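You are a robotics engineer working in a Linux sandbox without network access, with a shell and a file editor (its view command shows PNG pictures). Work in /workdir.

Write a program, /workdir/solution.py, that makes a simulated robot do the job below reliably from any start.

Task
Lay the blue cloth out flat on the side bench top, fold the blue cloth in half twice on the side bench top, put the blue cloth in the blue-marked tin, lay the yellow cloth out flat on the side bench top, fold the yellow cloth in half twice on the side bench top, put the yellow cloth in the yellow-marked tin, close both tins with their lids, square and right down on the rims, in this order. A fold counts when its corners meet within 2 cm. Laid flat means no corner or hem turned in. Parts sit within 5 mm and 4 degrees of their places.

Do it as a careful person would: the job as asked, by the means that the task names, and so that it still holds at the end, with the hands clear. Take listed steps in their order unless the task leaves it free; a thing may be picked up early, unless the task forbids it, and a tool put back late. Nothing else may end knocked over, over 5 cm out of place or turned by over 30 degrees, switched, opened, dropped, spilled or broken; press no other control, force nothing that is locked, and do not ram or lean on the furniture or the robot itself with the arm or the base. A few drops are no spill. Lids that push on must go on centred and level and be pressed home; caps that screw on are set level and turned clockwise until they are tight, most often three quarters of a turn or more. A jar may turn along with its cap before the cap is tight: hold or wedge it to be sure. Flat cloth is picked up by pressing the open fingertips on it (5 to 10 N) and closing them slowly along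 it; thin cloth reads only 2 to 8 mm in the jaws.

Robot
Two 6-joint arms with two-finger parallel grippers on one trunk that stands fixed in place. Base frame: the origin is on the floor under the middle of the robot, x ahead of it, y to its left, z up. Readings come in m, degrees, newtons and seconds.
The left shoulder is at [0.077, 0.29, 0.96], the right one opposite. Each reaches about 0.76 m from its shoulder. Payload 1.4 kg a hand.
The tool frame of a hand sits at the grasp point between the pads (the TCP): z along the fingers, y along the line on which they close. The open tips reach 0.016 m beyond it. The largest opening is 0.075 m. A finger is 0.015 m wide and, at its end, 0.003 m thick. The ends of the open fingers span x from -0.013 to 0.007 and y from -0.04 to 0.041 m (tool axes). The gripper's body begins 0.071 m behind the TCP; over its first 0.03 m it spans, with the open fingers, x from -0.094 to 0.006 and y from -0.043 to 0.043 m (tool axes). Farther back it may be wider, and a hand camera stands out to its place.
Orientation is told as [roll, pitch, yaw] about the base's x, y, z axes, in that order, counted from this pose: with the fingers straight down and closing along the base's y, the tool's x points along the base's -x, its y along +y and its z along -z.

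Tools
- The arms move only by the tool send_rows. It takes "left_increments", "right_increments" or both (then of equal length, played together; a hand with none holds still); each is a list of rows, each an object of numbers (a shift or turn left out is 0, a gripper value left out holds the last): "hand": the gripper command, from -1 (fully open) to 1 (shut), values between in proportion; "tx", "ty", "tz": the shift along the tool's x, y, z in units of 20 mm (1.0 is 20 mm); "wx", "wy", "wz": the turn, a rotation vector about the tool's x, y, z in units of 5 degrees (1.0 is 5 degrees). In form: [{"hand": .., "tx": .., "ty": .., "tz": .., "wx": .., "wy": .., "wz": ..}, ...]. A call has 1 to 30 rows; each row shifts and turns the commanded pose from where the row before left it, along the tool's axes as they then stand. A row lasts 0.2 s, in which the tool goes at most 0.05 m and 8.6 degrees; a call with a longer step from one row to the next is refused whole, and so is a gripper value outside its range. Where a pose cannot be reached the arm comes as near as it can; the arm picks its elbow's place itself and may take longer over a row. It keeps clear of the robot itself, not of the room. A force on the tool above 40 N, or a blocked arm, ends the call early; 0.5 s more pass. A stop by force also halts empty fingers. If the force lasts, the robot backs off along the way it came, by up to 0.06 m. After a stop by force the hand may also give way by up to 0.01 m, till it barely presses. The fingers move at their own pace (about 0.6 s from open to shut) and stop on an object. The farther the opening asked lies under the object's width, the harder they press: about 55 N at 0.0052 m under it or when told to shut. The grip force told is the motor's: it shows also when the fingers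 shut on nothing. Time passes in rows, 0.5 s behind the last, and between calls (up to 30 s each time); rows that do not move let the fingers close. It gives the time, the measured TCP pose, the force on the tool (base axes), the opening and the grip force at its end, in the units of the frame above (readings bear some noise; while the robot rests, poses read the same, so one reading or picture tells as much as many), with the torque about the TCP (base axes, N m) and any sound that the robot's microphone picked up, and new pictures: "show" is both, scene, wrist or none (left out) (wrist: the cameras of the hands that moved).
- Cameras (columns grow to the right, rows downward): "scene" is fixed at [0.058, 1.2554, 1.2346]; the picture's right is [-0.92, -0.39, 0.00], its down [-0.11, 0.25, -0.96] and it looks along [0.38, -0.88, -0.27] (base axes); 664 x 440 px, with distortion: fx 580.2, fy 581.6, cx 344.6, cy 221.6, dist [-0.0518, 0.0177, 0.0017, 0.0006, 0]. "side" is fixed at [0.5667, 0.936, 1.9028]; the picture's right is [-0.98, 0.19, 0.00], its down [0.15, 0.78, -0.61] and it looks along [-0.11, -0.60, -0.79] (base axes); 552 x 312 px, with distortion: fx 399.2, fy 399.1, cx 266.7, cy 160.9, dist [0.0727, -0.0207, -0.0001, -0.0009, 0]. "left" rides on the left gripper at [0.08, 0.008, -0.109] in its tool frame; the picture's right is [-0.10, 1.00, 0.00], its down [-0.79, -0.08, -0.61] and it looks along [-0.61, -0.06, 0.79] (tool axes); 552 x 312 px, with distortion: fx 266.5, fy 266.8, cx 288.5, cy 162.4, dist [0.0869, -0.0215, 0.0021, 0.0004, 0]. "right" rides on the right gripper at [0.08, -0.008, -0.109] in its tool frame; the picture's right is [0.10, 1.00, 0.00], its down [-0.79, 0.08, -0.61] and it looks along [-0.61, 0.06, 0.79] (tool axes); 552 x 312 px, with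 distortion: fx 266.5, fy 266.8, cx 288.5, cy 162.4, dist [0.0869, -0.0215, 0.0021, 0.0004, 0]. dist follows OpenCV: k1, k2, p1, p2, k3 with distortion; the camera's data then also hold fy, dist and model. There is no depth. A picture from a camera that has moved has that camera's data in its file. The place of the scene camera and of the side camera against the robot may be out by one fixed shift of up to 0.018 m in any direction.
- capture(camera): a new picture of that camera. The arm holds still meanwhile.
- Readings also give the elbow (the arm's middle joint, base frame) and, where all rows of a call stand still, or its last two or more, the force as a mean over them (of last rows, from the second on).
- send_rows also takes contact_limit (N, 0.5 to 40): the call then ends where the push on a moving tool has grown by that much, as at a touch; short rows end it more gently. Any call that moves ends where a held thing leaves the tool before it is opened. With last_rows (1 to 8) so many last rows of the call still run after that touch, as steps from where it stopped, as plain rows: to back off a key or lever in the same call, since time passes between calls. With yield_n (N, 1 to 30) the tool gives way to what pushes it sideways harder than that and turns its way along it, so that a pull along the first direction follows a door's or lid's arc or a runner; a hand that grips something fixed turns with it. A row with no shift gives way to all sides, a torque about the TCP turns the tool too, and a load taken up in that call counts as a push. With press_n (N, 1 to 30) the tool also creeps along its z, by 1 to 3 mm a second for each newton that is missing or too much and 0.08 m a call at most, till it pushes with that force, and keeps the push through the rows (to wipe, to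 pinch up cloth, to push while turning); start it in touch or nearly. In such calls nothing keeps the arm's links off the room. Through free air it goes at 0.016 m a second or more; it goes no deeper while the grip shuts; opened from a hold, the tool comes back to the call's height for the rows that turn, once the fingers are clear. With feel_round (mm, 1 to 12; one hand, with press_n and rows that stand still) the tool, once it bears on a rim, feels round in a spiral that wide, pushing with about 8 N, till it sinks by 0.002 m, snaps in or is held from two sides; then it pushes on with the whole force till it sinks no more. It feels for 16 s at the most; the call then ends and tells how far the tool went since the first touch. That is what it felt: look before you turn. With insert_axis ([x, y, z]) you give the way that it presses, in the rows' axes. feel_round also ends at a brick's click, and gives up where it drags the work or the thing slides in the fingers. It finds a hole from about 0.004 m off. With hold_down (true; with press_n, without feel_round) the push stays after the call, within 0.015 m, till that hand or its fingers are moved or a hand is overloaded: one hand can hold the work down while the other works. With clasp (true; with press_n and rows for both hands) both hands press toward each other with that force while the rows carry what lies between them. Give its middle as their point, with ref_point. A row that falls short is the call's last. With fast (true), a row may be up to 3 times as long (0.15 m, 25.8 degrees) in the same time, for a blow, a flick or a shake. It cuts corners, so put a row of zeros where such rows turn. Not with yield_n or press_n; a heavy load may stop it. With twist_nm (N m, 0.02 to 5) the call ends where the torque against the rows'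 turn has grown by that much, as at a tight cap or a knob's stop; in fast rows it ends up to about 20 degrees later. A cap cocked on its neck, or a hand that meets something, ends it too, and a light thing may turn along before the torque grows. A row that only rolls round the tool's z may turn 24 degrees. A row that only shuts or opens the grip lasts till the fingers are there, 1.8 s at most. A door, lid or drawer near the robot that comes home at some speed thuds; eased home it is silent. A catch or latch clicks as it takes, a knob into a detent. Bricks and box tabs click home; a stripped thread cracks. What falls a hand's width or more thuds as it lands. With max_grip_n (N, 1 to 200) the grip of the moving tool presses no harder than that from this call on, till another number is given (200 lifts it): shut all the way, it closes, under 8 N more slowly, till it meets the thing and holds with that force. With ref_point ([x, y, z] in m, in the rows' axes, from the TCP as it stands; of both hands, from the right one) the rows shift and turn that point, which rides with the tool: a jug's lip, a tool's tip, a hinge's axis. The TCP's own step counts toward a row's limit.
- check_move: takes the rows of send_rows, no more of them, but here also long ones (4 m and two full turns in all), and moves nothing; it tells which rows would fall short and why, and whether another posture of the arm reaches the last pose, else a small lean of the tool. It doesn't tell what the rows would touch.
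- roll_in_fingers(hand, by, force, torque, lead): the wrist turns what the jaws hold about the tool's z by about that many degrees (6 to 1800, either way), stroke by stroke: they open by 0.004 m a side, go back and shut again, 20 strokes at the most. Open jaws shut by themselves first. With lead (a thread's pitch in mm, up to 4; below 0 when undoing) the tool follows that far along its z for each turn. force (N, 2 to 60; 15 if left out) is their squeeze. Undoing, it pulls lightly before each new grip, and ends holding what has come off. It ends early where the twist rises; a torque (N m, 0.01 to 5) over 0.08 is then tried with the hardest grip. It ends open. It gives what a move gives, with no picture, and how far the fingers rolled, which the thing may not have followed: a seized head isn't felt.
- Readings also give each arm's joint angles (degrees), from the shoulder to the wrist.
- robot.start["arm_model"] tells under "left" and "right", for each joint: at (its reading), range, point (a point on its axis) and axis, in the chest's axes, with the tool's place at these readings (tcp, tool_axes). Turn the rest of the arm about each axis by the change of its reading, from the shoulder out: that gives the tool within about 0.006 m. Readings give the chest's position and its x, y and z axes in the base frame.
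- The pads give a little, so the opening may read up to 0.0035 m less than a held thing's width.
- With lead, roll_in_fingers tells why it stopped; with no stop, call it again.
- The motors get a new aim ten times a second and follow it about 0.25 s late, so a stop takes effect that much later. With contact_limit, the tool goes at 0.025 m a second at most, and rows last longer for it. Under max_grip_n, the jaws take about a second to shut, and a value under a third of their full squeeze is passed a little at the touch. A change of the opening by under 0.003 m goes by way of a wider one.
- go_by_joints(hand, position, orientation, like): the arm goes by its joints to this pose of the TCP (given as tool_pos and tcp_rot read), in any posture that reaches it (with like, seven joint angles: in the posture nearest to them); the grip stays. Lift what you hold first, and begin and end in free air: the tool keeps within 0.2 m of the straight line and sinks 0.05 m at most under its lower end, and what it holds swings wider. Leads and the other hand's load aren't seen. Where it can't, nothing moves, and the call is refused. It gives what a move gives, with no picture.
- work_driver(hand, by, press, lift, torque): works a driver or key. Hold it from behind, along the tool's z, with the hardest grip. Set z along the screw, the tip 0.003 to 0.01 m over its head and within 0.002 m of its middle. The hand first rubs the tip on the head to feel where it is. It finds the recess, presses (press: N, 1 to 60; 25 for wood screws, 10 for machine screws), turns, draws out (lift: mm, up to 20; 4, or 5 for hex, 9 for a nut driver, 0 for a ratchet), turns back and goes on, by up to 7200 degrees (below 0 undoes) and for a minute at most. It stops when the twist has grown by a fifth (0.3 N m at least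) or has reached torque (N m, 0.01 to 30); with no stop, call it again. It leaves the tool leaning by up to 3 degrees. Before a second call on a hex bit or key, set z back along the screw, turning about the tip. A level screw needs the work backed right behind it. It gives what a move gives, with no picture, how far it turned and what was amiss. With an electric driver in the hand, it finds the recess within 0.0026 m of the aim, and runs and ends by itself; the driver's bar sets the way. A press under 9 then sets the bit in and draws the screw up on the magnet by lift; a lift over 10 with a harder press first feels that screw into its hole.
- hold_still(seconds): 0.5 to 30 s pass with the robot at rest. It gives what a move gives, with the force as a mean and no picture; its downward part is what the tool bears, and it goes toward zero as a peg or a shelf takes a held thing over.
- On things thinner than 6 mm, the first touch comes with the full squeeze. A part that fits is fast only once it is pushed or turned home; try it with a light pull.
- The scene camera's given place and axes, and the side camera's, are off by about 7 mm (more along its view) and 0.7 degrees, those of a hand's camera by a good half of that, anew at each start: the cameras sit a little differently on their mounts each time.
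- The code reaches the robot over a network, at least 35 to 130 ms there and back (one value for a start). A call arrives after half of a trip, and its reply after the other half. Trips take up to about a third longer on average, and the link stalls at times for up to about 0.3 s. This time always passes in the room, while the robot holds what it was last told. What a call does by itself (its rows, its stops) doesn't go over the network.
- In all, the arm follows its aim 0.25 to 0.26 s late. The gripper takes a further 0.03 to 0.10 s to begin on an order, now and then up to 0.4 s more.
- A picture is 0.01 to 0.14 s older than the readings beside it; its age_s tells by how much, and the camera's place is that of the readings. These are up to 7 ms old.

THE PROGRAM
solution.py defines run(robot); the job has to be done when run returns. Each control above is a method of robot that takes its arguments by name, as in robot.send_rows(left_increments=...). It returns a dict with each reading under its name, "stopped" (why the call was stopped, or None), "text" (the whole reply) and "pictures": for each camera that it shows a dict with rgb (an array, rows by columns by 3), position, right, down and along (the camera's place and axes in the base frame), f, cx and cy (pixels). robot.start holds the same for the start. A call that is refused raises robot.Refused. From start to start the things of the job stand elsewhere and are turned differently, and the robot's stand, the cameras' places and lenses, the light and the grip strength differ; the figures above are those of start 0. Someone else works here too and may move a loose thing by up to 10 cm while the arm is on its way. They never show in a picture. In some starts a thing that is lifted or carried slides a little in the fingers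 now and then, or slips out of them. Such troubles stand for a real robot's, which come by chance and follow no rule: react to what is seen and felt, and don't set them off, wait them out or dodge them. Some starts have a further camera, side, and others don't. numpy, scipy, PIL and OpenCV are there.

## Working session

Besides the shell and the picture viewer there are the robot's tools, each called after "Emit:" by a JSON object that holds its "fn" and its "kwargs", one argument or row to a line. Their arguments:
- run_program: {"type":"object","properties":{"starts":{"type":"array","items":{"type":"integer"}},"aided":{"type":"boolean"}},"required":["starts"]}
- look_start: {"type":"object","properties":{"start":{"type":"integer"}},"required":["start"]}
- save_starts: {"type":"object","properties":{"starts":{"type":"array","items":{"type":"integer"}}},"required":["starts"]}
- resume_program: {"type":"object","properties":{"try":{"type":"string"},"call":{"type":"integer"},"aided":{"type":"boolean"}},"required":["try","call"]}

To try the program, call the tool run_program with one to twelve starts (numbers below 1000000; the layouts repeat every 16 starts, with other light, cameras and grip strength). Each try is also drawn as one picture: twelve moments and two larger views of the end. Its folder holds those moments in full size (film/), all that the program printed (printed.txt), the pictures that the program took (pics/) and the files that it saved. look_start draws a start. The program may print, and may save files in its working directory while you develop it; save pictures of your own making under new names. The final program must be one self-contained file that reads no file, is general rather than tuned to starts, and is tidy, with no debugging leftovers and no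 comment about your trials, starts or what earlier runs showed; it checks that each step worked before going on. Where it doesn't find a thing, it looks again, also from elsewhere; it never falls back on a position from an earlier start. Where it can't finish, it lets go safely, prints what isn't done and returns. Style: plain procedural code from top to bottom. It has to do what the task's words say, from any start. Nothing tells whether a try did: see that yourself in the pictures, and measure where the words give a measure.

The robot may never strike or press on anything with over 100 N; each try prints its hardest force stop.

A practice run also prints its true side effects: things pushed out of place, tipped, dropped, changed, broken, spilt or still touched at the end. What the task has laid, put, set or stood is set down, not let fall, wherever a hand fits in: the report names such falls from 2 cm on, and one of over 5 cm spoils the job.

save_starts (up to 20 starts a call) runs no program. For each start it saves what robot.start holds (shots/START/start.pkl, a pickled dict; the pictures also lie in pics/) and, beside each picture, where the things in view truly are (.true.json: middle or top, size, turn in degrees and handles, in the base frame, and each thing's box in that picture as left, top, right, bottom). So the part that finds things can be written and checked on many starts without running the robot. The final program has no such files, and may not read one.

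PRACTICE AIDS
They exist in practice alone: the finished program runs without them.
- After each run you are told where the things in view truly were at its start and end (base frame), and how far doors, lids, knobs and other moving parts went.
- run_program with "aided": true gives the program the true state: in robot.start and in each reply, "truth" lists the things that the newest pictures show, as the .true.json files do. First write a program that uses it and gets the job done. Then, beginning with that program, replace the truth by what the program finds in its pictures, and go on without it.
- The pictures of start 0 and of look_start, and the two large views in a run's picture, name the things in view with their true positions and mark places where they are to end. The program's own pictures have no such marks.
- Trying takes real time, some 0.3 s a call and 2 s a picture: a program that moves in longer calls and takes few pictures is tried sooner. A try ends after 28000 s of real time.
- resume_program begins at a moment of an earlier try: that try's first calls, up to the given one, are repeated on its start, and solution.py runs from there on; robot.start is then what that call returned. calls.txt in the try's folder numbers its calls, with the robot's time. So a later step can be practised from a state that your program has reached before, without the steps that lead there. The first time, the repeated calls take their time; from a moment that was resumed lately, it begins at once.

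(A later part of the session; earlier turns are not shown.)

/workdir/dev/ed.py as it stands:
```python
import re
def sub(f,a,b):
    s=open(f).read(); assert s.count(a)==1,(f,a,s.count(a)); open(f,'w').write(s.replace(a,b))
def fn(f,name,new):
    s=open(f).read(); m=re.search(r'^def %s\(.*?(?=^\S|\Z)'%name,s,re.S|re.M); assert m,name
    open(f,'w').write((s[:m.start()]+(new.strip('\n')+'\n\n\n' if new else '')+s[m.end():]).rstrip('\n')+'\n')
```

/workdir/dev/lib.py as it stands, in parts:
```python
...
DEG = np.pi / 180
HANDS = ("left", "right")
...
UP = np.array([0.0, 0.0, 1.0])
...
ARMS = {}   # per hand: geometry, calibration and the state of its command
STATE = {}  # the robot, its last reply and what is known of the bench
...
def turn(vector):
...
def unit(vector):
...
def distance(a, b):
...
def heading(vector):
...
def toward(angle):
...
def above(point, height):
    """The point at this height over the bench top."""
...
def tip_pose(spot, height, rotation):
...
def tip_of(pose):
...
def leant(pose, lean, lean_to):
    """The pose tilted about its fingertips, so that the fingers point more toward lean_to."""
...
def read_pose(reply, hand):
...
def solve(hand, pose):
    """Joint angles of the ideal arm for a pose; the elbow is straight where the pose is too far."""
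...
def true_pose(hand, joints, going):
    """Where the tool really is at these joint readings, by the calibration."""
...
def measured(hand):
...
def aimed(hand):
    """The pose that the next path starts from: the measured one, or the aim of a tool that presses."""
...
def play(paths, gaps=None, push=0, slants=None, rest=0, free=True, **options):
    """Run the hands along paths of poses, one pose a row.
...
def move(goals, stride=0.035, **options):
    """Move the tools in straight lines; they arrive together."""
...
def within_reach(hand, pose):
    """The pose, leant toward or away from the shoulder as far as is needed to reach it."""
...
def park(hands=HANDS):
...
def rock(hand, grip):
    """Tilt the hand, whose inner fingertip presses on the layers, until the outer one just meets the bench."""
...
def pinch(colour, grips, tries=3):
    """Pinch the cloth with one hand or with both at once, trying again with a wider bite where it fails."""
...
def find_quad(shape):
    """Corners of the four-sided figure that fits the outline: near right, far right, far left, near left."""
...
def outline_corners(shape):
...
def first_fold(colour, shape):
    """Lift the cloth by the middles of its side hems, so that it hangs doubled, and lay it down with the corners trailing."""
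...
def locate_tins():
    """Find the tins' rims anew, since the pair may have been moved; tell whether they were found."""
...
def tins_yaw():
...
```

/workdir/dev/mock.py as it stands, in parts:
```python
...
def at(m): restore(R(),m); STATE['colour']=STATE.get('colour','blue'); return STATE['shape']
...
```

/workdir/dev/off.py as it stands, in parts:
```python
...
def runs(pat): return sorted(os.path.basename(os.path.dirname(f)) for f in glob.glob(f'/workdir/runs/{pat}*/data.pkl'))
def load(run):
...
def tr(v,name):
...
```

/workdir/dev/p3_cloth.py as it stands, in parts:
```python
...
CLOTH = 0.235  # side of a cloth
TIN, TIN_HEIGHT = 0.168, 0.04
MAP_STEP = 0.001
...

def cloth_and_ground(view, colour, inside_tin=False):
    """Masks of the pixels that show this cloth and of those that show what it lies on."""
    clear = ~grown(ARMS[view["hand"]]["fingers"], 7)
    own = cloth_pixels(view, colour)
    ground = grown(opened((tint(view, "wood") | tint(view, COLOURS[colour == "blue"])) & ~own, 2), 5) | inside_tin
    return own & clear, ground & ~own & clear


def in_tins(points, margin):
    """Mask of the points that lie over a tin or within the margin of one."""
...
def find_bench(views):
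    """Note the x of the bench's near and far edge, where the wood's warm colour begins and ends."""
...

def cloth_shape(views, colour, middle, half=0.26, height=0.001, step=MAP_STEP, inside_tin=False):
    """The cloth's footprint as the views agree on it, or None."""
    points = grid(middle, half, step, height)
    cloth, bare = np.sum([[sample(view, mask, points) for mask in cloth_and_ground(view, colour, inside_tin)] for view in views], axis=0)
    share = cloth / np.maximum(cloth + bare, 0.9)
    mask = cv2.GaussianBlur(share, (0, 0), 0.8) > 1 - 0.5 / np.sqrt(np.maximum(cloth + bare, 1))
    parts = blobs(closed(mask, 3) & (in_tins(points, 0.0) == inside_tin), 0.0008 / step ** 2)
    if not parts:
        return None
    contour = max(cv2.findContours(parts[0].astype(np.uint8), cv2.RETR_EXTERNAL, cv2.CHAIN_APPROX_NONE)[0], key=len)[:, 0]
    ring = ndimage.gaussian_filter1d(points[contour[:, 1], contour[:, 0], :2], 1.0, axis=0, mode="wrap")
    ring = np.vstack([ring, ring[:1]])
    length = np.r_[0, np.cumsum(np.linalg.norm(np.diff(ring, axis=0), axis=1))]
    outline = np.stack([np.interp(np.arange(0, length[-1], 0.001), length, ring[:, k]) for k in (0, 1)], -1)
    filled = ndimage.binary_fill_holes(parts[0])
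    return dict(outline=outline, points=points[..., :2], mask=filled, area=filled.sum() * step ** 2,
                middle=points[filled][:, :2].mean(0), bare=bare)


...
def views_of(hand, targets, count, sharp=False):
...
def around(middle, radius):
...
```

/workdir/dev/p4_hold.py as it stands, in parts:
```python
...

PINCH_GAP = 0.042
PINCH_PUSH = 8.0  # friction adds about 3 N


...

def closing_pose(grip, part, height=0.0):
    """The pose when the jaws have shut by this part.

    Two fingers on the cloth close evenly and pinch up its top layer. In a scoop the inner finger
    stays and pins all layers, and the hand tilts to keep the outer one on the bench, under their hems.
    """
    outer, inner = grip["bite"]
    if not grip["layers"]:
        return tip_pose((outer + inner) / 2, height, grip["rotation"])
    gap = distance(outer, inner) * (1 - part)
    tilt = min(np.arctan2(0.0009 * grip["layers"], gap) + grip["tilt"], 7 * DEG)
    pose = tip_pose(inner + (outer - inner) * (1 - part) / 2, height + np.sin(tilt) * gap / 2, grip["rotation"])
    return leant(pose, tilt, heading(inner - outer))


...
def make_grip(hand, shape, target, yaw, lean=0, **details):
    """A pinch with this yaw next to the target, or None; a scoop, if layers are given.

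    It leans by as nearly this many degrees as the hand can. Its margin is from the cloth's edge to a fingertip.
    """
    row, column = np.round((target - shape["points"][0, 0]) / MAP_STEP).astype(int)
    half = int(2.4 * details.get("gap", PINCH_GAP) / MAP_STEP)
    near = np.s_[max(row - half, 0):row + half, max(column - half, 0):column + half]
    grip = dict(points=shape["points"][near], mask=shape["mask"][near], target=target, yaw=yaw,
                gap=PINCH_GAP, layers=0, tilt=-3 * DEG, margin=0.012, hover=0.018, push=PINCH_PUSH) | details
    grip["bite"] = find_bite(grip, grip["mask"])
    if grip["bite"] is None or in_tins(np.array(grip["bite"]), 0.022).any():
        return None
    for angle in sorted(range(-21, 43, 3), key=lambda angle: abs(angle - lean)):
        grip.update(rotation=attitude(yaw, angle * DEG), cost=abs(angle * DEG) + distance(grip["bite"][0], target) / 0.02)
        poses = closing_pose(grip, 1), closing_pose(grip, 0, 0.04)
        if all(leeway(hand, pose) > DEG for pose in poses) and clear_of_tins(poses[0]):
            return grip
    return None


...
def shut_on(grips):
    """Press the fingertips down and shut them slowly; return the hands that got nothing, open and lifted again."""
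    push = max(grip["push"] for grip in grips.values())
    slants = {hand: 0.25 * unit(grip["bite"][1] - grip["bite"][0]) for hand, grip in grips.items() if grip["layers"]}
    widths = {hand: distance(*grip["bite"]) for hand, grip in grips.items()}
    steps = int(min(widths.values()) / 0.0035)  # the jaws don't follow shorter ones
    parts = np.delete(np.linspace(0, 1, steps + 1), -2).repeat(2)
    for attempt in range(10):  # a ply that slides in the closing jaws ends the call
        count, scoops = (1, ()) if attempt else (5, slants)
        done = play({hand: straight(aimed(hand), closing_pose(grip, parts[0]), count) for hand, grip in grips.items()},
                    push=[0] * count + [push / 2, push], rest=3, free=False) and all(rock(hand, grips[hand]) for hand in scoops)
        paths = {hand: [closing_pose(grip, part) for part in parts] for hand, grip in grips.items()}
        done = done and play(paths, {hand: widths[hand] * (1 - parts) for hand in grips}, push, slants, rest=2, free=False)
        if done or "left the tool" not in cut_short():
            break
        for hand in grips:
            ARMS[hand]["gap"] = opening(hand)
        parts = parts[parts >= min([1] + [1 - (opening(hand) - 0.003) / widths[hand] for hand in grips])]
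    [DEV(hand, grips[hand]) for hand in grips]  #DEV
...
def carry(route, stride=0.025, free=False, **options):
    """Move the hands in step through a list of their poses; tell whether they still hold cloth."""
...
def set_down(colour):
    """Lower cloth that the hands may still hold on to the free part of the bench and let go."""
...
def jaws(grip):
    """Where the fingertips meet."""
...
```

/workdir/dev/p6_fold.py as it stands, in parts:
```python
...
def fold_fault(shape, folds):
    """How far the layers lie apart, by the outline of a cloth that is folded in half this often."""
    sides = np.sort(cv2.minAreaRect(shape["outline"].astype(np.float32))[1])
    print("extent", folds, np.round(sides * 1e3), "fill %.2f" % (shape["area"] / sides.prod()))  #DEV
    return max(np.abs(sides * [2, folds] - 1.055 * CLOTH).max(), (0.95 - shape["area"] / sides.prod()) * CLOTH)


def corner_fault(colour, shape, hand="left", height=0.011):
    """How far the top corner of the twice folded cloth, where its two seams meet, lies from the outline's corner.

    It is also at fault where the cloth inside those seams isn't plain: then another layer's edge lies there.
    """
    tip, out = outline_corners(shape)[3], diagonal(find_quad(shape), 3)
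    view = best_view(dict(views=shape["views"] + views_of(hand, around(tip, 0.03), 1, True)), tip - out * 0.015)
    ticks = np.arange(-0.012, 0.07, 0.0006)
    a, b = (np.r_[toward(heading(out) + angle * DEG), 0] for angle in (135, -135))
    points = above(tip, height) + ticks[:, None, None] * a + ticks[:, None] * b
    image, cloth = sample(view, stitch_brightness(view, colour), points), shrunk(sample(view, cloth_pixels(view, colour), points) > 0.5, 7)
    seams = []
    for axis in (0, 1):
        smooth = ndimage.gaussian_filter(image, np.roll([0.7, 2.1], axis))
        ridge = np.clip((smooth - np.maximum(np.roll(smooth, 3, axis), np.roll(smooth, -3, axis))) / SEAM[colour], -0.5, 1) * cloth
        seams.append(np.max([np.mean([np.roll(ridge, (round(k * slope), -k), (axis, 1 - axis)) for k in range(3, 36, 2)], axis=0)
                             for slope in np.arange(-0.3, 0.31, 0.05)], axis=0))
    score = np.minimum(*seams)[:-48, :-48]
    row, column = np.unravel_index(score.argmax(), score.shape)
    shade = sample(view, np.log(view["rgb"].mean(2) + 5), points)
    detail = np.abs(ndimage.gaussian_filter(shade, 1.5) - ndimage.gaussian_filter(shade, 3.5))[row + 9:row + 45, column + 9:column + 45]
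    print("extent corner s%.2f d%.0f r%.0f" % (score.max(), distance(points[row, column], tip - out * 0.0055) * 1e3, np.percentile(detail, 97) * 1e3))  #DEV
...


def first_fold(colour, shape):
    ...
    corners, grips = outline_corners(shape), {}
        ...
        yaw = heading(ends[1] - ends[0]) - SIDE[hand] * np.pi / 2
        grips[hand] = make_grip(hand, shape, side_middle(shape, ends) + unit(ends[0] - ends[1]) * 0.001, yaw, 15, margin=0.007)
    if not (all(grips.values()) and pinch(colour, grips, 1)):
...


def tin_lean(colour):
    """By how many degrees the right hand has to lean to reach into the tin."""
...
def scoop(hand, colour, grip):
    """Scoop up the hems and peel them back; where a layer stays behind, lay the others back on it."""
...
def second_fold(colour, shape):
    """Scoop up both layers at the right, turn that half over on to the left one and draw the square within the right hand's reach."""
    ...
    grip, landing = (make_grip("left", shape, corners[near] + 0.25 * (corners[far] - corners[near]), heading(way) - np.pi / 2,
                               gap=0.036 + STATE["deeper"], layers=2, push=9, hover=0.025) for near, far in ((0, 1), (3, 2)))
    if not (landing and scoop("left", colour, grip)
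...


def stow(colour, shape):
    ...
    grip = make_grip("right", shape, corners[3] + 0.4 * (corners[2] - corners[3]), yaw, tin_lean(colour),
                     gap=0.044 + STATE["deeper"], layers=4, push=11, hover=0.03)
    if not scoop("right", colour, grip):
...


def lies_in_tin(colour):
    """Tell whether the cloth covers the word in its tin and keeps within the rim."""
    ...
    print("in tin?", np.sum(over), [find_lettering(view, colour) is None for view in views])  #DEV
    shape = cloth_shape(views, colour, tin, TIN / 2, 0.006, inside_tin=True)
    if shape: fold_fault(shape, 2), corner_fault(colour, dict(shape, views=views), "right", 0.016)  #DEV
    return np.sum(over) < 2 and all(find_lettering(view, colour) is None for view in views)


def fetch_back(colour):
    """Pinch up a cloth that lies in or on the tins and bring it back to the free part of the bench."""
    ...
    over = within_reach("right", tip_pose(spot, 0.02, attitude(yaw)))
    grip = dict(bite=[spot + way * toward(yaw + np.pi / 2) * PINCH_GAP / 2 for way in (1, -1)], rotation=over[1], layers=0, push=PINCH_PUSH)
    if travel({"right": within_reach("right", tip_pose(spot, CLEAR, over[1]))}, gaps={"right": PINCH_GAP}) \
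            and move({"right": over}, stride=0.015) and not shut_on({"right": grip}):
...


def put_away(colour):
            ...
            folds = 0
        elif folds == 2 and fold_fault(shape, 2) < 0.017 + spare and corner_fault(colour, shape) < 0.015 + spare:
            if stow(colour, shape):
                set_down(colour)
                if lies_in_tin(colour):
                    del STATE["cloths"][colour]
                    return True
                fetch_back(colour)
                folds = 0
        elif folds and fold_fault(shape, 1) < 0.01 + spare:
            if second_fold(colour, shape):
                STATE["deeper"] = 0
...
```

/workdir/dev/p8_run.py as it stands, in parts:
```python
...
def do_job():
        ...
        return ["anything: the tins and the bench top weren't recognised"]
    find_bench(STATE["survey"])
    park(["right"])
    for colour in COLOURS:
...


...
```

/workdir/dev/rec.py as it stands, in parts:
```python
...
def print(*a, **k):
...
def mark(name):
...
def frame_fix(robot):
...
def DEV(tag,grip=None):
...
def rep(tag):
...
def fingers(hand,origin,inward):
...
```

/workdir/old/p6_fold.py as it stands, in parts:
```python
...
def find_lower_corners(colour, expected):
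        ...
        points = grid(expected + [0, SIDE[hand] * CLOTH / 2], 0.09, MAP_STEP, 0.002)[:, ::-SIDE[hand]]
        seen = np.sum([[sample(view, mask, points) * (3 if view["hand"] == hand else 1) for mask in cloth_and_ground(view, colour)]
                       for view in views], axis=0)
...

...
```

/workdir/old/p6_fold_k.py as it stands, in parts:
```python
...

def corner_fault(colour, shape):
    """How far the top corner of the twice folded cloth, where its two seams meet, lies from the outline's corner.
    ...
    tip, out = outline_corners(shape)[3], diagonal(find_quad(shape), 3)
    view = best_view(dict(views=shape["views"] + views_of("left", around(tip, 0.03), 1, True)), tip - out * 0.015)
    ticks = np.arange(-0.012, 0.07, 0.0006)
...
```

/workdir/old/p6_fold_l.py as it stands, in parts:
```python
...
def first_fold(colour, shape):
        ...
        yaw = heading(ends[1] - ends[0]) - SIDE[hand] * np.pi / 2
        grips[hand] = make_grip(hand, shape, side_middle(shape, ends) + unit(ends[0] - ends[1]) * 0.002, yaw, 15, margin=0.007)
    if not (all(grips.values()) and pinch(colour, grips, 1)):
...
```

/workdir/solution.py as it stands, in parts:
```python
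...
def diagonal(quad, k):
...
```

```bash
cd /workdir/dev
python3 build.py lib; cat t_s.py; python3 t_s.py '081*,082*' | cut -c1-200
```

```text
from off import *
X=[]
for r in sum([runs(p) for p in sys.argv[1].split(',')],[]):
    D=pickle.load(open(f'/workdir/runs/{r}/data.pkl','rb')); V=D['views']; ARMS.update(D['ARMS']); STATE.update(D['STATE']); C=D['calls']
    if 'fix' not in D['STATE']: continue
    R,tt=STATE['fix']
    for v in V:
        t=v['colour'] and tr(v,v['colour']+' cloth')
        if not t: continue
        c=np.array(t['own_corners'])-[0,0,.73]; c[:,:2]=c[:,:2]@R.T+tt
        if v['tag']=='state': f=c; k0=v['call']
        if v['tag']!='fold1': continue
        sh=pickle.load(open(f'/workdir/runs/{r}/mark_{k0+1+D.get("base",0)}.pkl','rb'))['STATE']['shape']; oc=outline_corners(sh); q=find_quad(sh)
        idx=[np.linalg.norm(f[:,:2]-p,axis=1).argmin() for p in oc]; fx=np.median(oc-f[idx,:2],axis=0)
        K=[k for k in range(k0,v['call']) if C[k]['name']=='send_rows' and C[k]['by'][-2]=='shut_on']
        s=r[1:3]+':'+r[9:]
        for h,(n,fa) in zip(HANDS,((3,2),(0,1))):
            N,F=f[idx[n]],f[idx[fa]]; u=unit(F-N)[:2]; mid=(N+F)[:2]/2+fx
            tips=[tip_of(true_pose(h,solve(h,read_pose(C[k]['out'],h)),0))[:2] for k in (K[0],K[-1])]
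            d=(c[idx[n]]-c[idx[fa]])*1e3; plan=(side_middle(sh,oc[[n,fa]])-mid)@u*1e3; a=(tips[0]-mid)@u*1e3; b=(tips[1]-tips[0])@u*1e3; g=C[K[-1]]['out'][h+'_finger_gap']*1e3
            s+=' | %s %3.0f,%3.0f plan%2.0f at%2.0f mv%2.0f len%.0f z%.0f/%.0f'%(h[0],d[0],d[1],plan,a,b,distance(N,F)*1e3,N[2]*1e3,F[2]*1e3)+(' W' if g>5 else '')
            X.append([d[0],plan,a,b,distance(N,F)*1e3,N[2]*1e3,F[2]*1e3,((q[n]+q[fa])/2-mid)@u*1e3,g])
        if r[:3]>='082': print(s)
X=np.array(X); print(np.corrcoef(X.T)[0].round(2)); A=np.c_[np.ones(len(X)),X[:,2:4],X[:,7]]; x=np.linalg.lstsq(A,X[:,0],rcond=None)[0]; print(x,(A@x-X[:,0]).std(),X.std(0))
o=np.argsort(X[:,2]); print(' '.join('%.0f:%.0f'%(a,b) for a,b in X[o][:,[2,0]]))
82:1 | l  16, -5 plan 2 at-3 mv 4 len245 z2/1 | r   8, -5 plan-2 at-7 mv-0 len246 z1/1
82:1 | l  -2,  1 plan 2 at-1 mv-0 len244 z1/1 | r  -1,  4 plan-1 at-6 mv-1 len245 z1/1
82:10 | l  -5,  5 plan-5 at-8 mv 2 len244 z1/1 | r  -1, -1 plan 0 at-7 mv-3 len238 z1/20
82:10 | l  -2, -6 plan-1 at-4 mv 1 len245 z4/1 | r  -7, -7 plan 1 at-2 mv-2 len237 z1/1
82:12 | l  -6,  1 plan 0 at-5 mv 3 len246 z1/1 | r  -1,  2 plan-1 at-4 mv 2 len248 z1/1
82:12 | l  -6,  4 plan-0 at-3 mv 4 len245 z1/1 | r  -6, 10 plan-1 at-5 mv-1 len243 z1/1
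82:20 | l -13,-11 plan 0 at-4 mv 4 len244 z6/1 | r  -7,-10 plan-0 at-4 mv 0 len242 z1/2
82:20 | l  -1, -2 plan 1 at-3 mv 3 len245 z1/8 | r  -5,  1 plan-3 at-5 mv-0 len246 z1/1
82:23 | l -20,-16 plan 1 at 0 mv 1 len230 z12/7 | r  -5,-10 plan-1 at-4 mv-1 len238 z5/10
82:25 | l   7, 11 plan 2 at-2 mv 1 len239 z3/3 | r  -3,  9 plan-0 at-2 mv-0 len241 z1/6
82:27 | l  -4,  8 plan 1 at-8 mv 1 len240 z1/7 | r  -2,  8 plan-3 at-11 mv 6 len246 z1/4
82:29 | l  -7, -3 plan-1 at-4 mv 0 len245 z1/4 | r  -8, -1 plan 1 at-4 mv-1 len244 z1/3 W
82:3 | l  -5, -2 plan 0 at-2 mv 1 len243 z1/1 | r  -5, -6 plan 1 at-3 mv 1 len244 z8/1
82:3 | l  -1,  2 plan 1 at-5 mv 1 len243 z1/1 | r -11, -0 plan-0 at-6 mv-1 len244 z3/1
82:31 | l  -0,  5 plan-0 at-4 mv 3 len238 z12/1 | r -12,  3 plan 0 at-1 mv 2 len240 z1/6
82:31 | l -19, -9 plan 1 at-2 mv 1 len248 z2/2 | r  -8, -4 plan 1 at 0 mv 1 len237 z1/9
82:5 | l  -2,  0 plan 0 at-4 mv 5 len247 z1/5 | r  -4,  9 plan 0 at-3 mv-2 len241 z3/1
82:5 | l  -4, -4 plan-0 at-5 mv 3 len241 z1/6 | r   2,  1 plan-3 at-8 mv 1 len240 z2/1
82:8 | l  14, -3 plan 0 at-4 mv-2 len243 z5/4 W | r  18, -4 plan-2 at-8 mv-5 len245 z1/1
82:8 | l  -4, -0 plan 0 at-4 mv 1 len237 z1/13 | r  -0,  4 plan-3 at 1 mv-2 len235 z1/8
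[ 1.   -0.1  -0.3  -0.19  0.2  -0.17 -0.09 -0.06  0.21]
[-6.408 -0.973 -0.755 -0.099] 7.046016536444373 [7.576 1.469 2.429 2.153 3.78  2.735 4.051 1.908 1.179]
-11:-2 -8:18 -8:2 -8:-5 -8:-4 -7:8 -7:-1 -6:-1 -6:-11 -5:-5 -5:-4 -5:-6 -5:-1 -5:-6 -4:-5 -4:-7 -4:-2 -4:-13 -4:-4 -4:-0 -4:-7 -4:14 -4:-1 -4:-2 -4:-8 -3:-1 -3:-6 -3:16 -3:-5 -3:-4 -2:-19 -2:-3 -2:7 -
```

```bash
cd /workdir/dev; cat > t_x.py <<'E'
from off import *
X=[]
for r in sum([runs(p) for p in sys.argv[1].split(',')],[]):
    D=pickle.load(open(f'/workdir/runs/{r}/data.pkl','rb')); V=D['views']; ARMS.update(D['ARMS']); STATE.update(D['STATE']); C=D['calls']
    if 'fix' not in D['STATE']: continue
    R,tt=STATE['fix']
    for v in V:
        t=v['colour'] and tr(v,v['colour']+' cloth')
        if not t: continue
        c=np.array(t['own_corners'])-[0,0,.73]; c[:,:2]=c[:,:2]@R.T+tt
        if v['tag']=='state': f=c; k0=v['call']
        if v['tag']!='fold1': continue
        sh=pickle.load(open(f'/workdir/runs/{r}/mark_{k0+1+D.get("base",0)}.pkl','rb'))['STATE']['shape']; oc=outline_corners(sh); q=find_quad(sh)
        idx=[np.linalg.norm(f[:,:2]-p,axis=1).argmin() for p in oc]; fx=np.median(oc-f[idx,:2],axis=0)
        K=[k for k in range(k0,v['call']) if C[k]['name']=='send_rows' and C[k]['by'][-2]=='shut_on']
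        for h,(n,fa) in zip(HANDS,((3,2),(0,1))):
            N,F=f[idx[n]],f[idx[fa]]; u=unit(F-N)[:2]; mid=(N+F)[:2]/2+fx
            P=[true_pose(h,solve(h,read_pose(C[k]['out'],h)),0) for k in (K[0],K[-1])]; tips=[tip_of(p)[:2] for p in P]
            d=(c[idx[n]]-c[idx[fa]])*1e3; a=(tips[0]-mid)@u*1e3; b=(tips[1]-tips[0])@u*1e3; o=C[K[0]]['out']
            T=np.array(o[h+'_ft_torque'])[:2]@[u[1],-u[0]]; Fo=np.array(o[h+'_contact_force']); y=P[0][1][:,1]*np.sign(P[0][1][:2,1]@u)
            X.append([d[0],a,b,T,Fo[:2]@u,Fo[2],np.arcsin(y[2])/DEG,h=='left',int(r[1:3]),C[K[-1]]['out'][h+'_finger_gap']*1e3])
X=np.array(X); print(np.corrcoef(X.T)[0].round(2)); A=np.c_[np.ones(len(X)),X[:,1:5],X[:,6]]; x=np.linalg.lstsq(A,X[:,0],rcond=None)[0]; print(x,(A@x-X[:,0]).std(),X.std(0),X.mean(0))
print(X[np.argsort(X[:,0])][np.r_[0:8,-12:0]].round(2))
E
python3 t_x.py '080*,081*,082*'
```

```text
[ 1.   -0.36 -0.09 -0.14 -0.03  0.21  0.11  0.01  0.12  0.19]
[-5.757 -1.095 -0.433 -5.063 -0.939  5.502] 6.336929547601871 [7.123 2.922 2.196 0.102 1.022 1.383 0.26  0.5   0.977 1.332] [-3.744 -3.435  0.548 -0.185  0.236 11.567 -0.405  0.5   81.212  2.244]
[[-19.58   0.12   0.74  -0.09   0.51  10.6   -0.83   1.    82.     1.7 ]
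 [-18.83  -2.23   0.51  -0.22   1.44  11.    -0.49   1.    82.     1.8 ]
 [-15.98  -2.86  -0.92  -0.29   0.87  12.2   -0.59   0.    80.     1.8 ]
 [-14.01   6.98   0.8   -0.3    0.18  13.5   -0.41   0.    80.     2.1 ]
 [-13.97  -3.27   2.02  -0.01  -0.6   10.7   -0.56   1.    80.     2.4 ]
 [-12.92  -4.31   4.19  -0.04   0.15   9.1   -0.53   1.    82.     1.4 ]
 [-12.05  -0.87   2.5   -0.2    1.53  11.9   -0.54   0.    82.     1.8 ]
 [-11.03  -4.61   3.3    0.02  -0.84  11.3   -0.82   1.    80.     2.  ]
 [ -0.03   1.74  -4.1   -0.29   0.68  12.9   -0.29   1.    80.     1.7 ]
 [ -0.02   0.54  -1.58  -0.18  -0.44   9.2    0.19   0.    82.     2.4 ]
 [  2.01  -7.78   0.95  -0.28   0.48  12.4   -0.14   0.    82.     2.  ]
 [  3.95  -7.26  -2.14  -0.18   1.08  12.3   -0.85   0.    80.     1.7 ]
 [  5.72  -7.08   0.4   -0.25  -0.1   11.    -0.08   0.    80.     1.9 ]
 [  6.99  -2.1    1.39  -0.22   0.21  10.3   -0.38   1.    82.     1.8 ]
 [  7.09  -0.82   2.     0.02  -0.42  11.5   -0.33   1.    80.     2.4 ]
 [  7.99  -6.76  -0.11  -0.25   1.3   11.3   -0.45   0.    82.     2.  ]
 [  9.09  -9.56   4.38  -0.19   0.28  13.7   -0.65   0.    80.     7.  ]
 [ 14.02  -4.02  -1.98  -0.27   1.12  11.3   -0.26   1.    82.     7.6 ]
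 [ 15.99  -3.04   3.72  -0.16  -1.13  13.5   -0.7    1.    82.     1.7 ]
 [ 18.02  -7.8   -4.68  -0.3    0.81  12.4   -0.47   0.    82.     1.6 ]]
```

```bash
cd /workdir/dev; python3 - <<'E'
from ed import *
fn('p4_hold.py','closing_pose','''
def closing_pose(grip, part, height=0.0):
    """The pose when the jaws have shut by this part.

    Two fingers on the cloth close evenly and pinch up its top layer. In a scoop the inner finger
    stays and pins all layers, and the hand tilts to keep the outer one on the bench, under their hems.
    """
    outer, inner = grip["bite"]
    gap = distance(outer, inner) * (1 - part)
    tilt = min(np.arctan2(PLY * grip["layers"], gap), 8 * DEG)
    middle = inner + (outer - inner) * (1 - part * bool(grip["layers"])) / 2
    return leant(tip_pose(middle, height + np.sin(tilt) * gap / 2, grip["rotation"]), tilt + grip["tilt"], heading(inner - outer))
''')
sub('p4_hold.py','PINCH_GAP = 0.042\n','PLY = 0.0008  # one layer under a fingertip\nPINCH_GAP = 0.042\n')
sub('p4_hold.py','tilt=-3 * DEG,','tilt=0, rock=False,')
fn('p4_hold.py','rock','''
def rock(grips, push):
    """Rock the pressing hands from one fingertip on to the other, and tilt them so that both bear; in a scoop the inner one bears more."""
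    def tilt(*angles):
        return play({hand: [closing_pose(dict(grip, tilt=grip["tilt"] + angle * DEG), 0) for angle in angles]
                     for hand, grip in grips.items()}, push=push, rest=2, free=False)

    heights = []
    for angles in ((-1.5, -3.5, -3.5, -2.7), (-1, 1, 2.7)):
        if not tilt(*angles):
            return False
        heights.append({hand: tip_of(measured(hand))[2] for hand in grips})
        [print("rock", hand, fingers(hand, grip["bite"][1], unit(grip["bite"][1] - grip["bite"][0]))) for hand, grip in grips.items()]  #DEV
    for hand, grip in grips.items():
        grip["tilt"] += (heights[0][hand] - heights[1][hand]) / distance(*grip["bite"]) - 0.3 * DEG * bool(grip["layers"])
        print("NOTE tilt %.1f" % (grip["tilt"] / DEG))  #DEV
    done = tilt(1, -0.8, -0.8, 0)  #DEV
    [print("rock", hand, fingers(hand, grip["bite"][1], unit(grip["bite"][1] - grip["bite"][0]))) for hand, grip in grips.items()]; return done  #DEV
    return tilt(1, -0.8, -0.8, 0)
''')
sub('p4_hold.py','''        count, scoops = (1, ()) if attempt else (5, slants)
''','''        count, level = 1 if attempt else 5, attempt or not all(grip["rock"] for grip in grips.values())
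''')
sub('p4_hold.py','all(rock(hand, grips[hand]) for hand in scoops)','(level or rock(grips, push))')
sub('p6_fold.py','yaw, 15, margin=0.007)','yaw, 15, margin=0.007, rock=True)')
sub('p6_fold.py','layers=2, push=9, hover=0.025) for near, far in ((0, 1), (3, 2)))','layers=2, push=9, hover=0.025, rock=True)\n                     for near, far in ((0, 1), (3, 2)))')
sub('p6_fold.py','layers=4, push=11, hover=0.03)','layers=4, push=11, hover=0.03, rock=True)')
sub('p6_fold.py','''    grip = dict(bite=[spot + way * toward(yaw + np.pi / 2) * PINCH_GAP / 2 for way in (1, -1)], rotation=over[1], layers=0, push=PINCH_PUSH)
''','''    grip = dict(PLAIN_PINCH, bite=[spot + way * toward(yaw + np.pi / 2) * PINCH_GAP / 2 for way in (1, -1)], rotation=over[1])
''')
sub('p4_hold.py','''PINCH_PUSH = 8.0  # friction adds about 3 N
''','''PLAIN_PINCH = dict(gap=PINCH_GAP, layers=0, tilt=0, rock=False, margin=0.012, hover=0.018, push=8.0)
''')
sub('p4_hold.py','''    grip = dict(points=shape["points"][near], mask=shape["mask"][near], target=target, yaw=yaw,
                gap=PINCH_GAP, layers=0, tilt=0, rock=False, margin=0.012, hover=0.018, push=PINCH_PUSH) | details
''','''    grip = dict(PLAIN_PINCH, points=shape["points"][near], mask=shape["mask"][near], target=target, yaw=yaw) | details
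''')
fn('p6_fold.py','stow','''
def take_up(colour, shape):
    """Scoop the folded cloth up by the hems next to its corners; return the grip, or None."""
    park(["left"])
    locate_tins()
    corners = find_quad(shape)
    grip = make_grip("right", shape, corners[3] + 0.4 * (corners[2] - corners[3]), heading(corners[2] - corners[3]), tin_lean(colour),
                     gap=0.044 + STATE["deeper"], layers=4, push=11, hover=0.03, rock=True)
    return grip if scoop("right", colour, grip) else None


def stow(colour, shape, grip):
    """Trail the scooped cloth into its tin; tell whether it stayed in the jaws till there.

    The fingers point back along the cloth, so that they leave no crease that would turn its corners up.
    """
    tin, square, yaw = STATE["tins"][colour], tins_yaw(), grip["yaw"]
    way, offsets = toward(square + np.pi / 2), shape["outline"] - jaws(grip)
    ends, length = offsets @ toward(yaw), (offsets @ toward(yaw - np.pi / 2)).max()
    spot, rotation = tin - toward(square) * (ends.min() + ends.max() - 0.008) / 2, turn((square - yaw) * UP) @ grip["rotation"]
    lift = [{"right": tip_pose(jaws(grip) - way * back * length, up, grip["rotation"])} for back, up in ((0.8, length), (1, 0.16))]
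    route = [{"right": leant(tip_pose(spot + way * aside, up, rotation), roll * DEG, heading(-way))} for aside, up, roll in (
        (0.12, 0.16, 20), (-0.04, 0.16, 55), (-0.04, length + 0.03, 55), (-0.048, length + 0.015, 50),
        (0.35 * length - 0.056, 0.9 * length, 45), (0.62 * length - 0.056, 0.7 * length, 45), (0.82 * length - 0.056, 0.5 * length, 45))]
    if not (carry(lift, stride=0.015, rest=2) and carry(route[:2], stride=0.02, rest=3, free=True) and carry(route[2:], stride=0.01, rest=1)):
        return False
    rep("in")  #DEV
    position, rotation = aimed("right")
    move({"right": (position, rotation)}, gaps={"right": 0.02}, rest=2, free=False)
    move({"right": within_reach("right", (position + np.r_[way * 0.06, 0.04], rotation))}, stride=0.01)
    rep("stowed"); print("tin", np.round(tin * 1e3))  #DEV
    return True
''')
sub('p6_fold.py','''    shape = cloth_shape(views, colour, tin, TIN / 2, 0.006, inside_tin=True)
    if shape: fold_fault(shape, 2), corner_fault(colour, dict(shape, views=views), "right", 0.016)  #DEV
''','''    rep("final"); mark("tin")  #DEV
''')
sub('p6_fold.py','''            if stow(colour, shape):
                set_down(colour)
                if lies_in_tin(colour):
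                    del STATE["cloths"][colour]
                    return True
                fetch_back(colour)
''','''            if grip := take_up(colour, shape):
                if stow(colour, shape, grip) and lies_in_tin(colour):
                    del STATE["cloths"][colour]
                    return True
                set_down(colour)
                fetch_back(colour)
''')
sub('p6_fold.py','def corner_fault(colour, shape, hand="left", height=0.011):','def corner_fault(colour, shape):')
sub('p6_fold.py','views_of(hand, around(tip, 0.03), 1, True)','views_of("left", around(tip, 0.03), 1, True)')
sub('p6_fold.py','above(tip, height)','above(tip, 0.01)')
sub('p6_fold.py','(0.95 - shape["area"] / sides.prod()) * CLOTH)','(0.95 - shape["area"] / sides.prod()) * CLOTH / folds)')
sub('p3_cloth.py','def cloth_and_ground(view, colour, inside_tin=False):','def cloth_and_ground(view, colour):')
sub('p3_cloth.py',', 2), 5) | inside_tin',', 2), 5)')
sub('p3_cloth.py',', step=MAP_STEP, inside_tin=False):',', step=MAP_STEP):')
sub('p3_cloth.py','cloth_and_ground(view, colour, inside_tin)]','cloth_and_ground(view, colour)]')
sub('p3_cloth.py','& (in_tins(points, 0.0) == inside_tin)','& ~in_tins(points, 0.0)')
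sub('p8_run.py','    find_bench(STATE["survey"])\n','    frame_fix(STATE["robot"])  #DEV\n    find_bench(STATE["survey"])\n')
E
cat > x_all.py <<'E'

LIMIT=1500
def OVER(): return STATE['reply']['time']>LIMIT
E
grep -n "PINCH_PUSH" p*.py; cat build.py; sed -n 140,215p p3_cloth.py; grep -h "extent [12]" ../runs/08[0-2]*/log.txt -B2 | grep -E "state|extent" | sed -E 's/^\[[^]]*\] //' | paste - - | grep "^state" | awk '{$1=$2=$3="";print}' | sed -E 's/ +/ /g; s/\. / /g' | sort -t'	' -k2 | cut -c1-150 | grep "extent 1" | head -50
```

```text
import sys,glob
src=''.join(open(f).read() for f in sorted(glob.glob('/workdir/dev/p[0-9]_*.py')))
open('/workdir/dev/lib.py','w').write(src)
if len(sys.argv)>1 and sys.argv[1]=='lib': sys.exit()
if len(sys.argv)>1:
    src+=open('/workdir/dev/rec.py').read()+open(f'/workdir/dev/{sys.argv[1]}.py').read()+'''
_run = run
def run(robot):
    try: _run(Rec(robot))
    except Exception: print(traceback.format_exc()); builtins.print('CRASH', traceback.format_exc()[-300:])
    finally: dump()
'''
if len(sys.argv)==1: src='\n'.join(l for l in src.split('\n') if not l.endswith('#DEV'))
open('/workdir/solution.py','w').write(src.rstrip()+'\n'); compile(src,'s','exec')

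def plan_views(hand, targets, count, sharp):
    """Poses from which the hand's camera sees the targets steeply and from different sides; sharp asks for near ones."""
    rng = STATE["chance"]
    middle = (targets.min(0) + targets.max(0)) / 2
    points = np.c_[targets, np.full(len(targets), STATE["bench_z"])]
    out = heading(middle - ARMS[hand]["base"][:2])
    clear = np.pad(~grown(ARMS[hand]["fingers"], 25)[12:-12, 12:-12], 12).astype(np.float32)
    options = []
    for _ in range(2500):
        aim = above(middle + rng.uniform(0, 0.7) * (targets[rng.integers(len(targets))] - middle), 0)
        upright = aim, attitude(out + rng.uniform(-100, 100) * DEG, rng.uniform(-36, 10) * DEG)
        rotation = leant(upright, max(rng.uniform(-20, 45), 0) * DEG, out)[1]
        pose = viewing_pose(hand, aim, rng.uniform(0.21, 0.45), rotation, rng.uniform(-0.36, -0.2))
        if pose[0][2] < STATE["bench_z"] + CLEAR + 0.005 or leeway(hand, pose) < 2.5 * DEG:
            continue
        view = dict(ARMS[hand]["lens"])
        view["place"], view["axes"] = lens_pose(hand, pose)
        reach = np.linalg.norm(view["place"] - points, axis=1)
        steep = (view["place"][2] - aim[2]) / reach
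        options.append((pose, view["place"], sample(view, clear, points[None])[0] * steep * (0.21 / reach) ** (1.5 if sharp else 0.3)))
        if len(options) == 250:
            break
    poses, places, wanted = [], [], np.ones(len(targets))
    for _ in range(count if options else 0):
        pose, place, seen = max(options, key=lambda o: (o[2] @ wanted) * (0.1 + min([0.12] + [distance(o[1], p) for p in places])))
        poses.append(pose)
        places.append(place)
        wanted *= np.exp(-2.5 * seen)
    poses.sort(key=lambda pose: solve(hand, pose)[5])
    return poses if ARMS[hand]["joints"][5] < 0 else poses[::-1]


def views_of(hand, targets, count, sharp=False):
    return [look(hand) for pose in plan_views(hand, targets, count, sharp) if travel({hand: pose}, gaps={hand: OPEN}, rest=2)]


def around(middle, radius):
    return np.array([middle[:2] + radius * toward(angle) for angle in np.arange(0, 360, 20) * DEG])


def survey_cloth(colour, height=0.001):
    """Look at the cloth until all of its outline has been seen from close by."""
    targets, views, shape = STATE["cloths"][colour], [], None
    for count in (2, 3, 2, 2):
        views += views_of("left", targets, count, shape is not None)
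        middle, rough = (targets.mean(0), True) if shape is None else (shape["middle"], False)
        shape = cloth_shape(views, colour, middle, height=height) if views else None
        if shape is None:
            search_bench()
            targets = STATE["cloths"][colour]
            continue
        read_hems(shape, views, colour)
        STATE["cloths"][colour] = targets = shape["outline"][::20]
        if not rough:
            targets = shape["outline"][shape["shown"] < 0.05][::8]
            if len(targets) < 8:
                break
    return shape


def find_cloths(views):
    """Note roughly where the cloths lie."""
    middle = np.mean(list(STATE["tins"].values()), axis=0)
    for colour in COLOURS:
        shape = cloth_shape(views, colour, middle + [0, 0.35], 0.5, 0.01, 0.004)
        if shape is not None:
            STATE["cloths"][colour] = shape["outline"][::25]


def search_bench():
    """Sweep the left hand's camera along the bench for the cloths."""
    x = (STATE["near"] + STATE["far"]) / 2
    y = max(tin[1] for tin in STATE["tins"].values())
    find_cloths([view for spot in ([x - 0.1, y + 0.3], [x - 0.1, y + 0.52], [x + 0.08, y + 0.5])
                 for view in views_of("left", around(np.array(spot), 0.15), 1)])
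 top 12 sides [ 6 241 3 246.] diag [242 245.] z [4 3 1 1.] extent 1 [126 251.] fill 0.96
 top 13 sides [ 16 243 10 241.] diag [252 232.] z [11 5 1 1.] extent 1 [124 261.] fill 0.94
 top 13 sides [ 17 231 24 238.] diag [255 214.] z [1 1 1 2.] extent 1 [124 255.] fill 0.96
 top 13 sides [ 8 247 6 242.] diag [247 242.] z [1 1 1 1.] extent 1 [121 250.] fill 0.98
 top 14 sides [ 5 242 9 246.] diag [248 240.] z [1 5 9 1.] extent 1 [124 247.] fill 0.99
 top 15 sides [ 14 243 19 244.] diag [247 241.] z [4 3 6 6.] extent 1 [120 247.] fill 0.96
 top 15 sides [237 13 236 19.] diag [246 226.] z [ 4 1 15 1.] extent 1 [124 256.] fill 0.95
 top 16 sides [ 3 241 9 247.] diag [246 242.] z [5 1 2 5.] extent 1 [126 255.] fill 0.95
 top 16 sides [247 21 223 10.] diag [243 227.] z [1 1 1 1.] extent 1 [123 251.] fill 0.96
 top 16 sides [247 4 243 7.] diag [245 245.] z [1 4 1 1.] extent 1 [122 246.] fill 0.99
 top 18 sides [ 6 235 14 240.] diag [243 232.] z [1 3 3 1.] extent 1 [125 249.] fill 0.95
 top 18 sides [ 6 241 18 240.] diag [246 235.] z [ 1 2 18 2.] extent 1 [123 250.] fill 0.98
 top 19 sides [ 17 245 10 245.] diag [251 240.] z [1 6 3 3.] extent 1 [121 247.] fill 0.97
 top 19 sides [245 13 243 16.] diag [240 249.] z [ 4 1 4 19.] extent 1 [125 255.] fill 0.96
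 top 19 sides [246 7 240 1.] diag [246 241.] z [1 1 1 1.] extent 1 [122 245.] fill 0.96
 top 19 sides [247 2 246 6.] diag [248 245.] z [1 1 2 1.] extent 1 [122 245.] fill 0.98
 top 21 sides [245 9 241 7.] diag [244 242.] z [3 1 1 1.] extent 1 [124 245.] fill 0.98
 top 24 sides [ 12 237 27 243.] diag [253 227.] z [ 6 11 1 3.] extent 1 [125 255.] fill 0.94
 top 28 sides [217 239 201 244.] diag [324 314.] z [2 1 1 3.] extent 1 [223 245.] fill 0.94
 top 28 sides [242 14 234 9.] diag [246 230.] z [1 2 1 1.] extent 1 [128 250.] fill 0.93
```

```bash
cd /workdir/dev; python3 - <<'E'
from ed import *
sub('p6_fold.py','unit(ends[0] - ends[1]) * 0.001','unit(ends[0] - ends[1]) * 0.002')
sub('p6_fold.py','def corner_fault(colour, shape):','def corner_fault(colour, shape, k, height):')
sub('p6_fold.py','outline_corners(shape)[3], diagonal(find_quad(shape), 3)','outline_corners(shape)[k], diagonal(find_quad(shape), k)')
sub('p6_fold.py','above(tip, 0.01)','above(tip, height)')
sub('p6_fold.py','of the twice folded cloth','of the folded cloth')
sub('p6_fold.py','corner_fault(colour, shape) <','corner_fault(colour, shape, 3, 0.01) <')
sub('p6_fold.py','''            if second_fold(colour, shape):''','''            [corner_fault(colour, shape, k, 0.004) for k in (3, 0)]  #DEV
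            if second_fold(colour, shape):''')
E
python3 build.py x_all; cat mock.py | head -30; timeout 300 python3 mock.py 2>&1 | tail -5; python3 -m pyflakes ../solution.py 2>&1 | head
```

```text
# dry run of motion code with an ideal robot; shapes come from recorded marks
import sys,os,pickle; os.makedirs('/tmp/m_start0',exist_ok=True); os.chdir('/tmp/m_start0'); open('log.txt','w')
exec(open('/workdir/solution.py').read())
class R:
    Refused=KeyError; start=dict(pictures={})
    def send_rows(s,**k):
        r=dict(STATE['reply'],stopped=None,text=''); n=0
        for h in HANDS:
            if h+'_increments' not in k: continue
            n=len(k[h+'_increments']); assert all(np.isfinite(list(x.values())).all() for x in k[h+'_increments'])
            p,m=chain(h,ARMS[h]['joints'])[1]; r[h+'_tool_pos']=p; r[h+'_tcp_rot']=Rotation.from_matrix(m@FINGERS_DOWN).as_euler('xyz',degrees=True); r[h+'_finger_gap']=max(ARMS[h]['gap'],.002)
            if leeway(h,aimed(h))<-DEG: print('LEEWAY',h,leeway(h,aimed(h))/DEG,[f.name for f in traceback.extract_stack()[-5:-1]])
        if clearance({})<.02: print('CLEAR',clearance({}))
        r['time']+=n*.2+.6; return r
    def hold_still(s,**k): return STATE['reply']
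def approach(hand,colour,grip): return travel({hand:closing_pose(grip,0,.06)},gaps={hand:distance(*grip['bite'])}) and move({hand:closing_pose(grip,0,.02)})
truth=lambda *a,**k:None; look=lambda *a:None
def at(m): restore(R(),m); STATE['colour']=STATE.get('colour','blue'); return STATE['shape']
exec(sys.stdin.read())
builtins.print(open('log.txt').read())
python3.13: No module named pyflakes
```

```bash
cd /workdir/dev; timeout 300 python3 mock.py <<'E' 2>&1 | cut -c1-160 | tail -32
import glob
sh=at('082_start3/mark_158.pkl'); print(first_fold('blue',sh))
locate_tins=lambda:None
scoop=lambda hand,colour,grip: pinch(colour,{hand:grip},1)
for m in ('082_start3/mark_244.pkl','082_start25/mark_'+[l.split()[-1] for l in open('/workdir/runs/082_start25/log.txt') if 'MARK round' in l and int(l.split()[-1])<573][-1]+'.pkl'):
    sh=at(m); c=STATE['colour']; g=take_up(c,sh); print(c,stow(c,sh,g), aimed('right')[1][:,2])
E
```

```text
[0 321s 0r] rock left gap 42.0 tilt -2.7 outer -42,1.0 inner 0,-1.0 F 2,-0 T -0.03
[0 321s 0r] rock right gap 42.0 tilt -2.7 outer -42,1.0 inner 0,-1.0 F -1,-0 T -0.04
[0 323s 0r] rock left gap 42.0 tilt 2.7 outer -42,-1.0 inner 0,1.0 F 2,-0 T -0.03
[0 323s 0r] rock right gap 42.0 tilt 2.7 outer -42,-1.0 inner 0,1.0 F -1,-0 T -0.04
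[0 323s 0r] NOTE tilt -0.0
[0 323s 0r] NOTE tilt -0.0
[0 325s 0r] rock left gap 42.0 tilt 0.0 outer -42,-0.0 inner 0,-0.0 F 2,-0 T -0.03
[0 325s 0r] rock right gap 42.0 tilt 0.0 outer -42,-0.0 inner 0,-0.0 F -1,-0 T -0.04
[0 330s 0r]   pinch left [0.38 0.19] yaw -87 lean 15 corner 0 off nan gap 2.0 tilt 0.0 outer -1,-0.0 inner 1,-0.0 F 2,-0 T -0.03
[0 330s 0r]   pinch right [ 0.39 -0.05] yaw 93 lean 15 corner 0 off nan gap 2.0 tilt 0.0 outer -1,-0.0 inner 1,-0.0 F -1,-0 T -0.04
[0 348s 0r] taut at 0.318 of 0.318
[0 358s 0r] fold1 no truth
[0 358s 0r] True
[0 460s 0r] rock right gap 53.0 tilt 0.8 outer -53,1.2 inner 0,1.9 F -0,1 T -0.01
[0 462s 0r] rock right gap 53.0 tilt 6.2 outer -53,-1.3 inner -0,4.4 F -0,1 T -0.01
[0 462s 0r] NOTE tilt -0.3
[0 463s 0r] rock right gap 53.0 tilt 3.2 outer -53,0.1 inner -0,3.0 F -0,1 T -0.01
[0 471s 0r]   pinch right [0.38 0.09] yaw -6 lean 18 corner 0 off nan gap 2.0 tilt 7.7 outer -1,-0.2 inner 1,0.1 F -0,1 T -0.01
[0 484s 0r] in no truth
[0 488s 0r] stowed no truth
[0 488s 0r] tin [ 401. -211.]
[0 488s 0r] blue True [ 0.319 -0.668 -0.672]
[0 1082s 0r] rock right gap 59.0 tilt 0.4 outer -59,1.4 inner 0,1.8 F -1,0 T 0.03
[0 1084s 1r] rock right gap 59.0 tilt 5.8 outer -59,-1.4 inner -0,4.6 F -1,0 T 0.03
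[0 1084s 1r] NOTE tilt -0.3
[0 1086s 1r] rock right gap 59.0 tilt 2.8 outer -59,0.1 inner 0,3.0 F -1,0 T 0.03
[0 1094s 1r]   pinch right [0.39 0.01] yaw -31 lean 18 corner 0 off nan gap 2.0 tilt 7.7 outer -1,-0.2 inner 1,0.1 F -1,0 T 0.03
[0 1108s 1r] in no truth
[0 1112s 1r] stowed no truth
[0 1112s 1r] tin [ 580. -266.]
[0 1112s 1r] yellow True [ 0.476 -0.628 -0.615]
```

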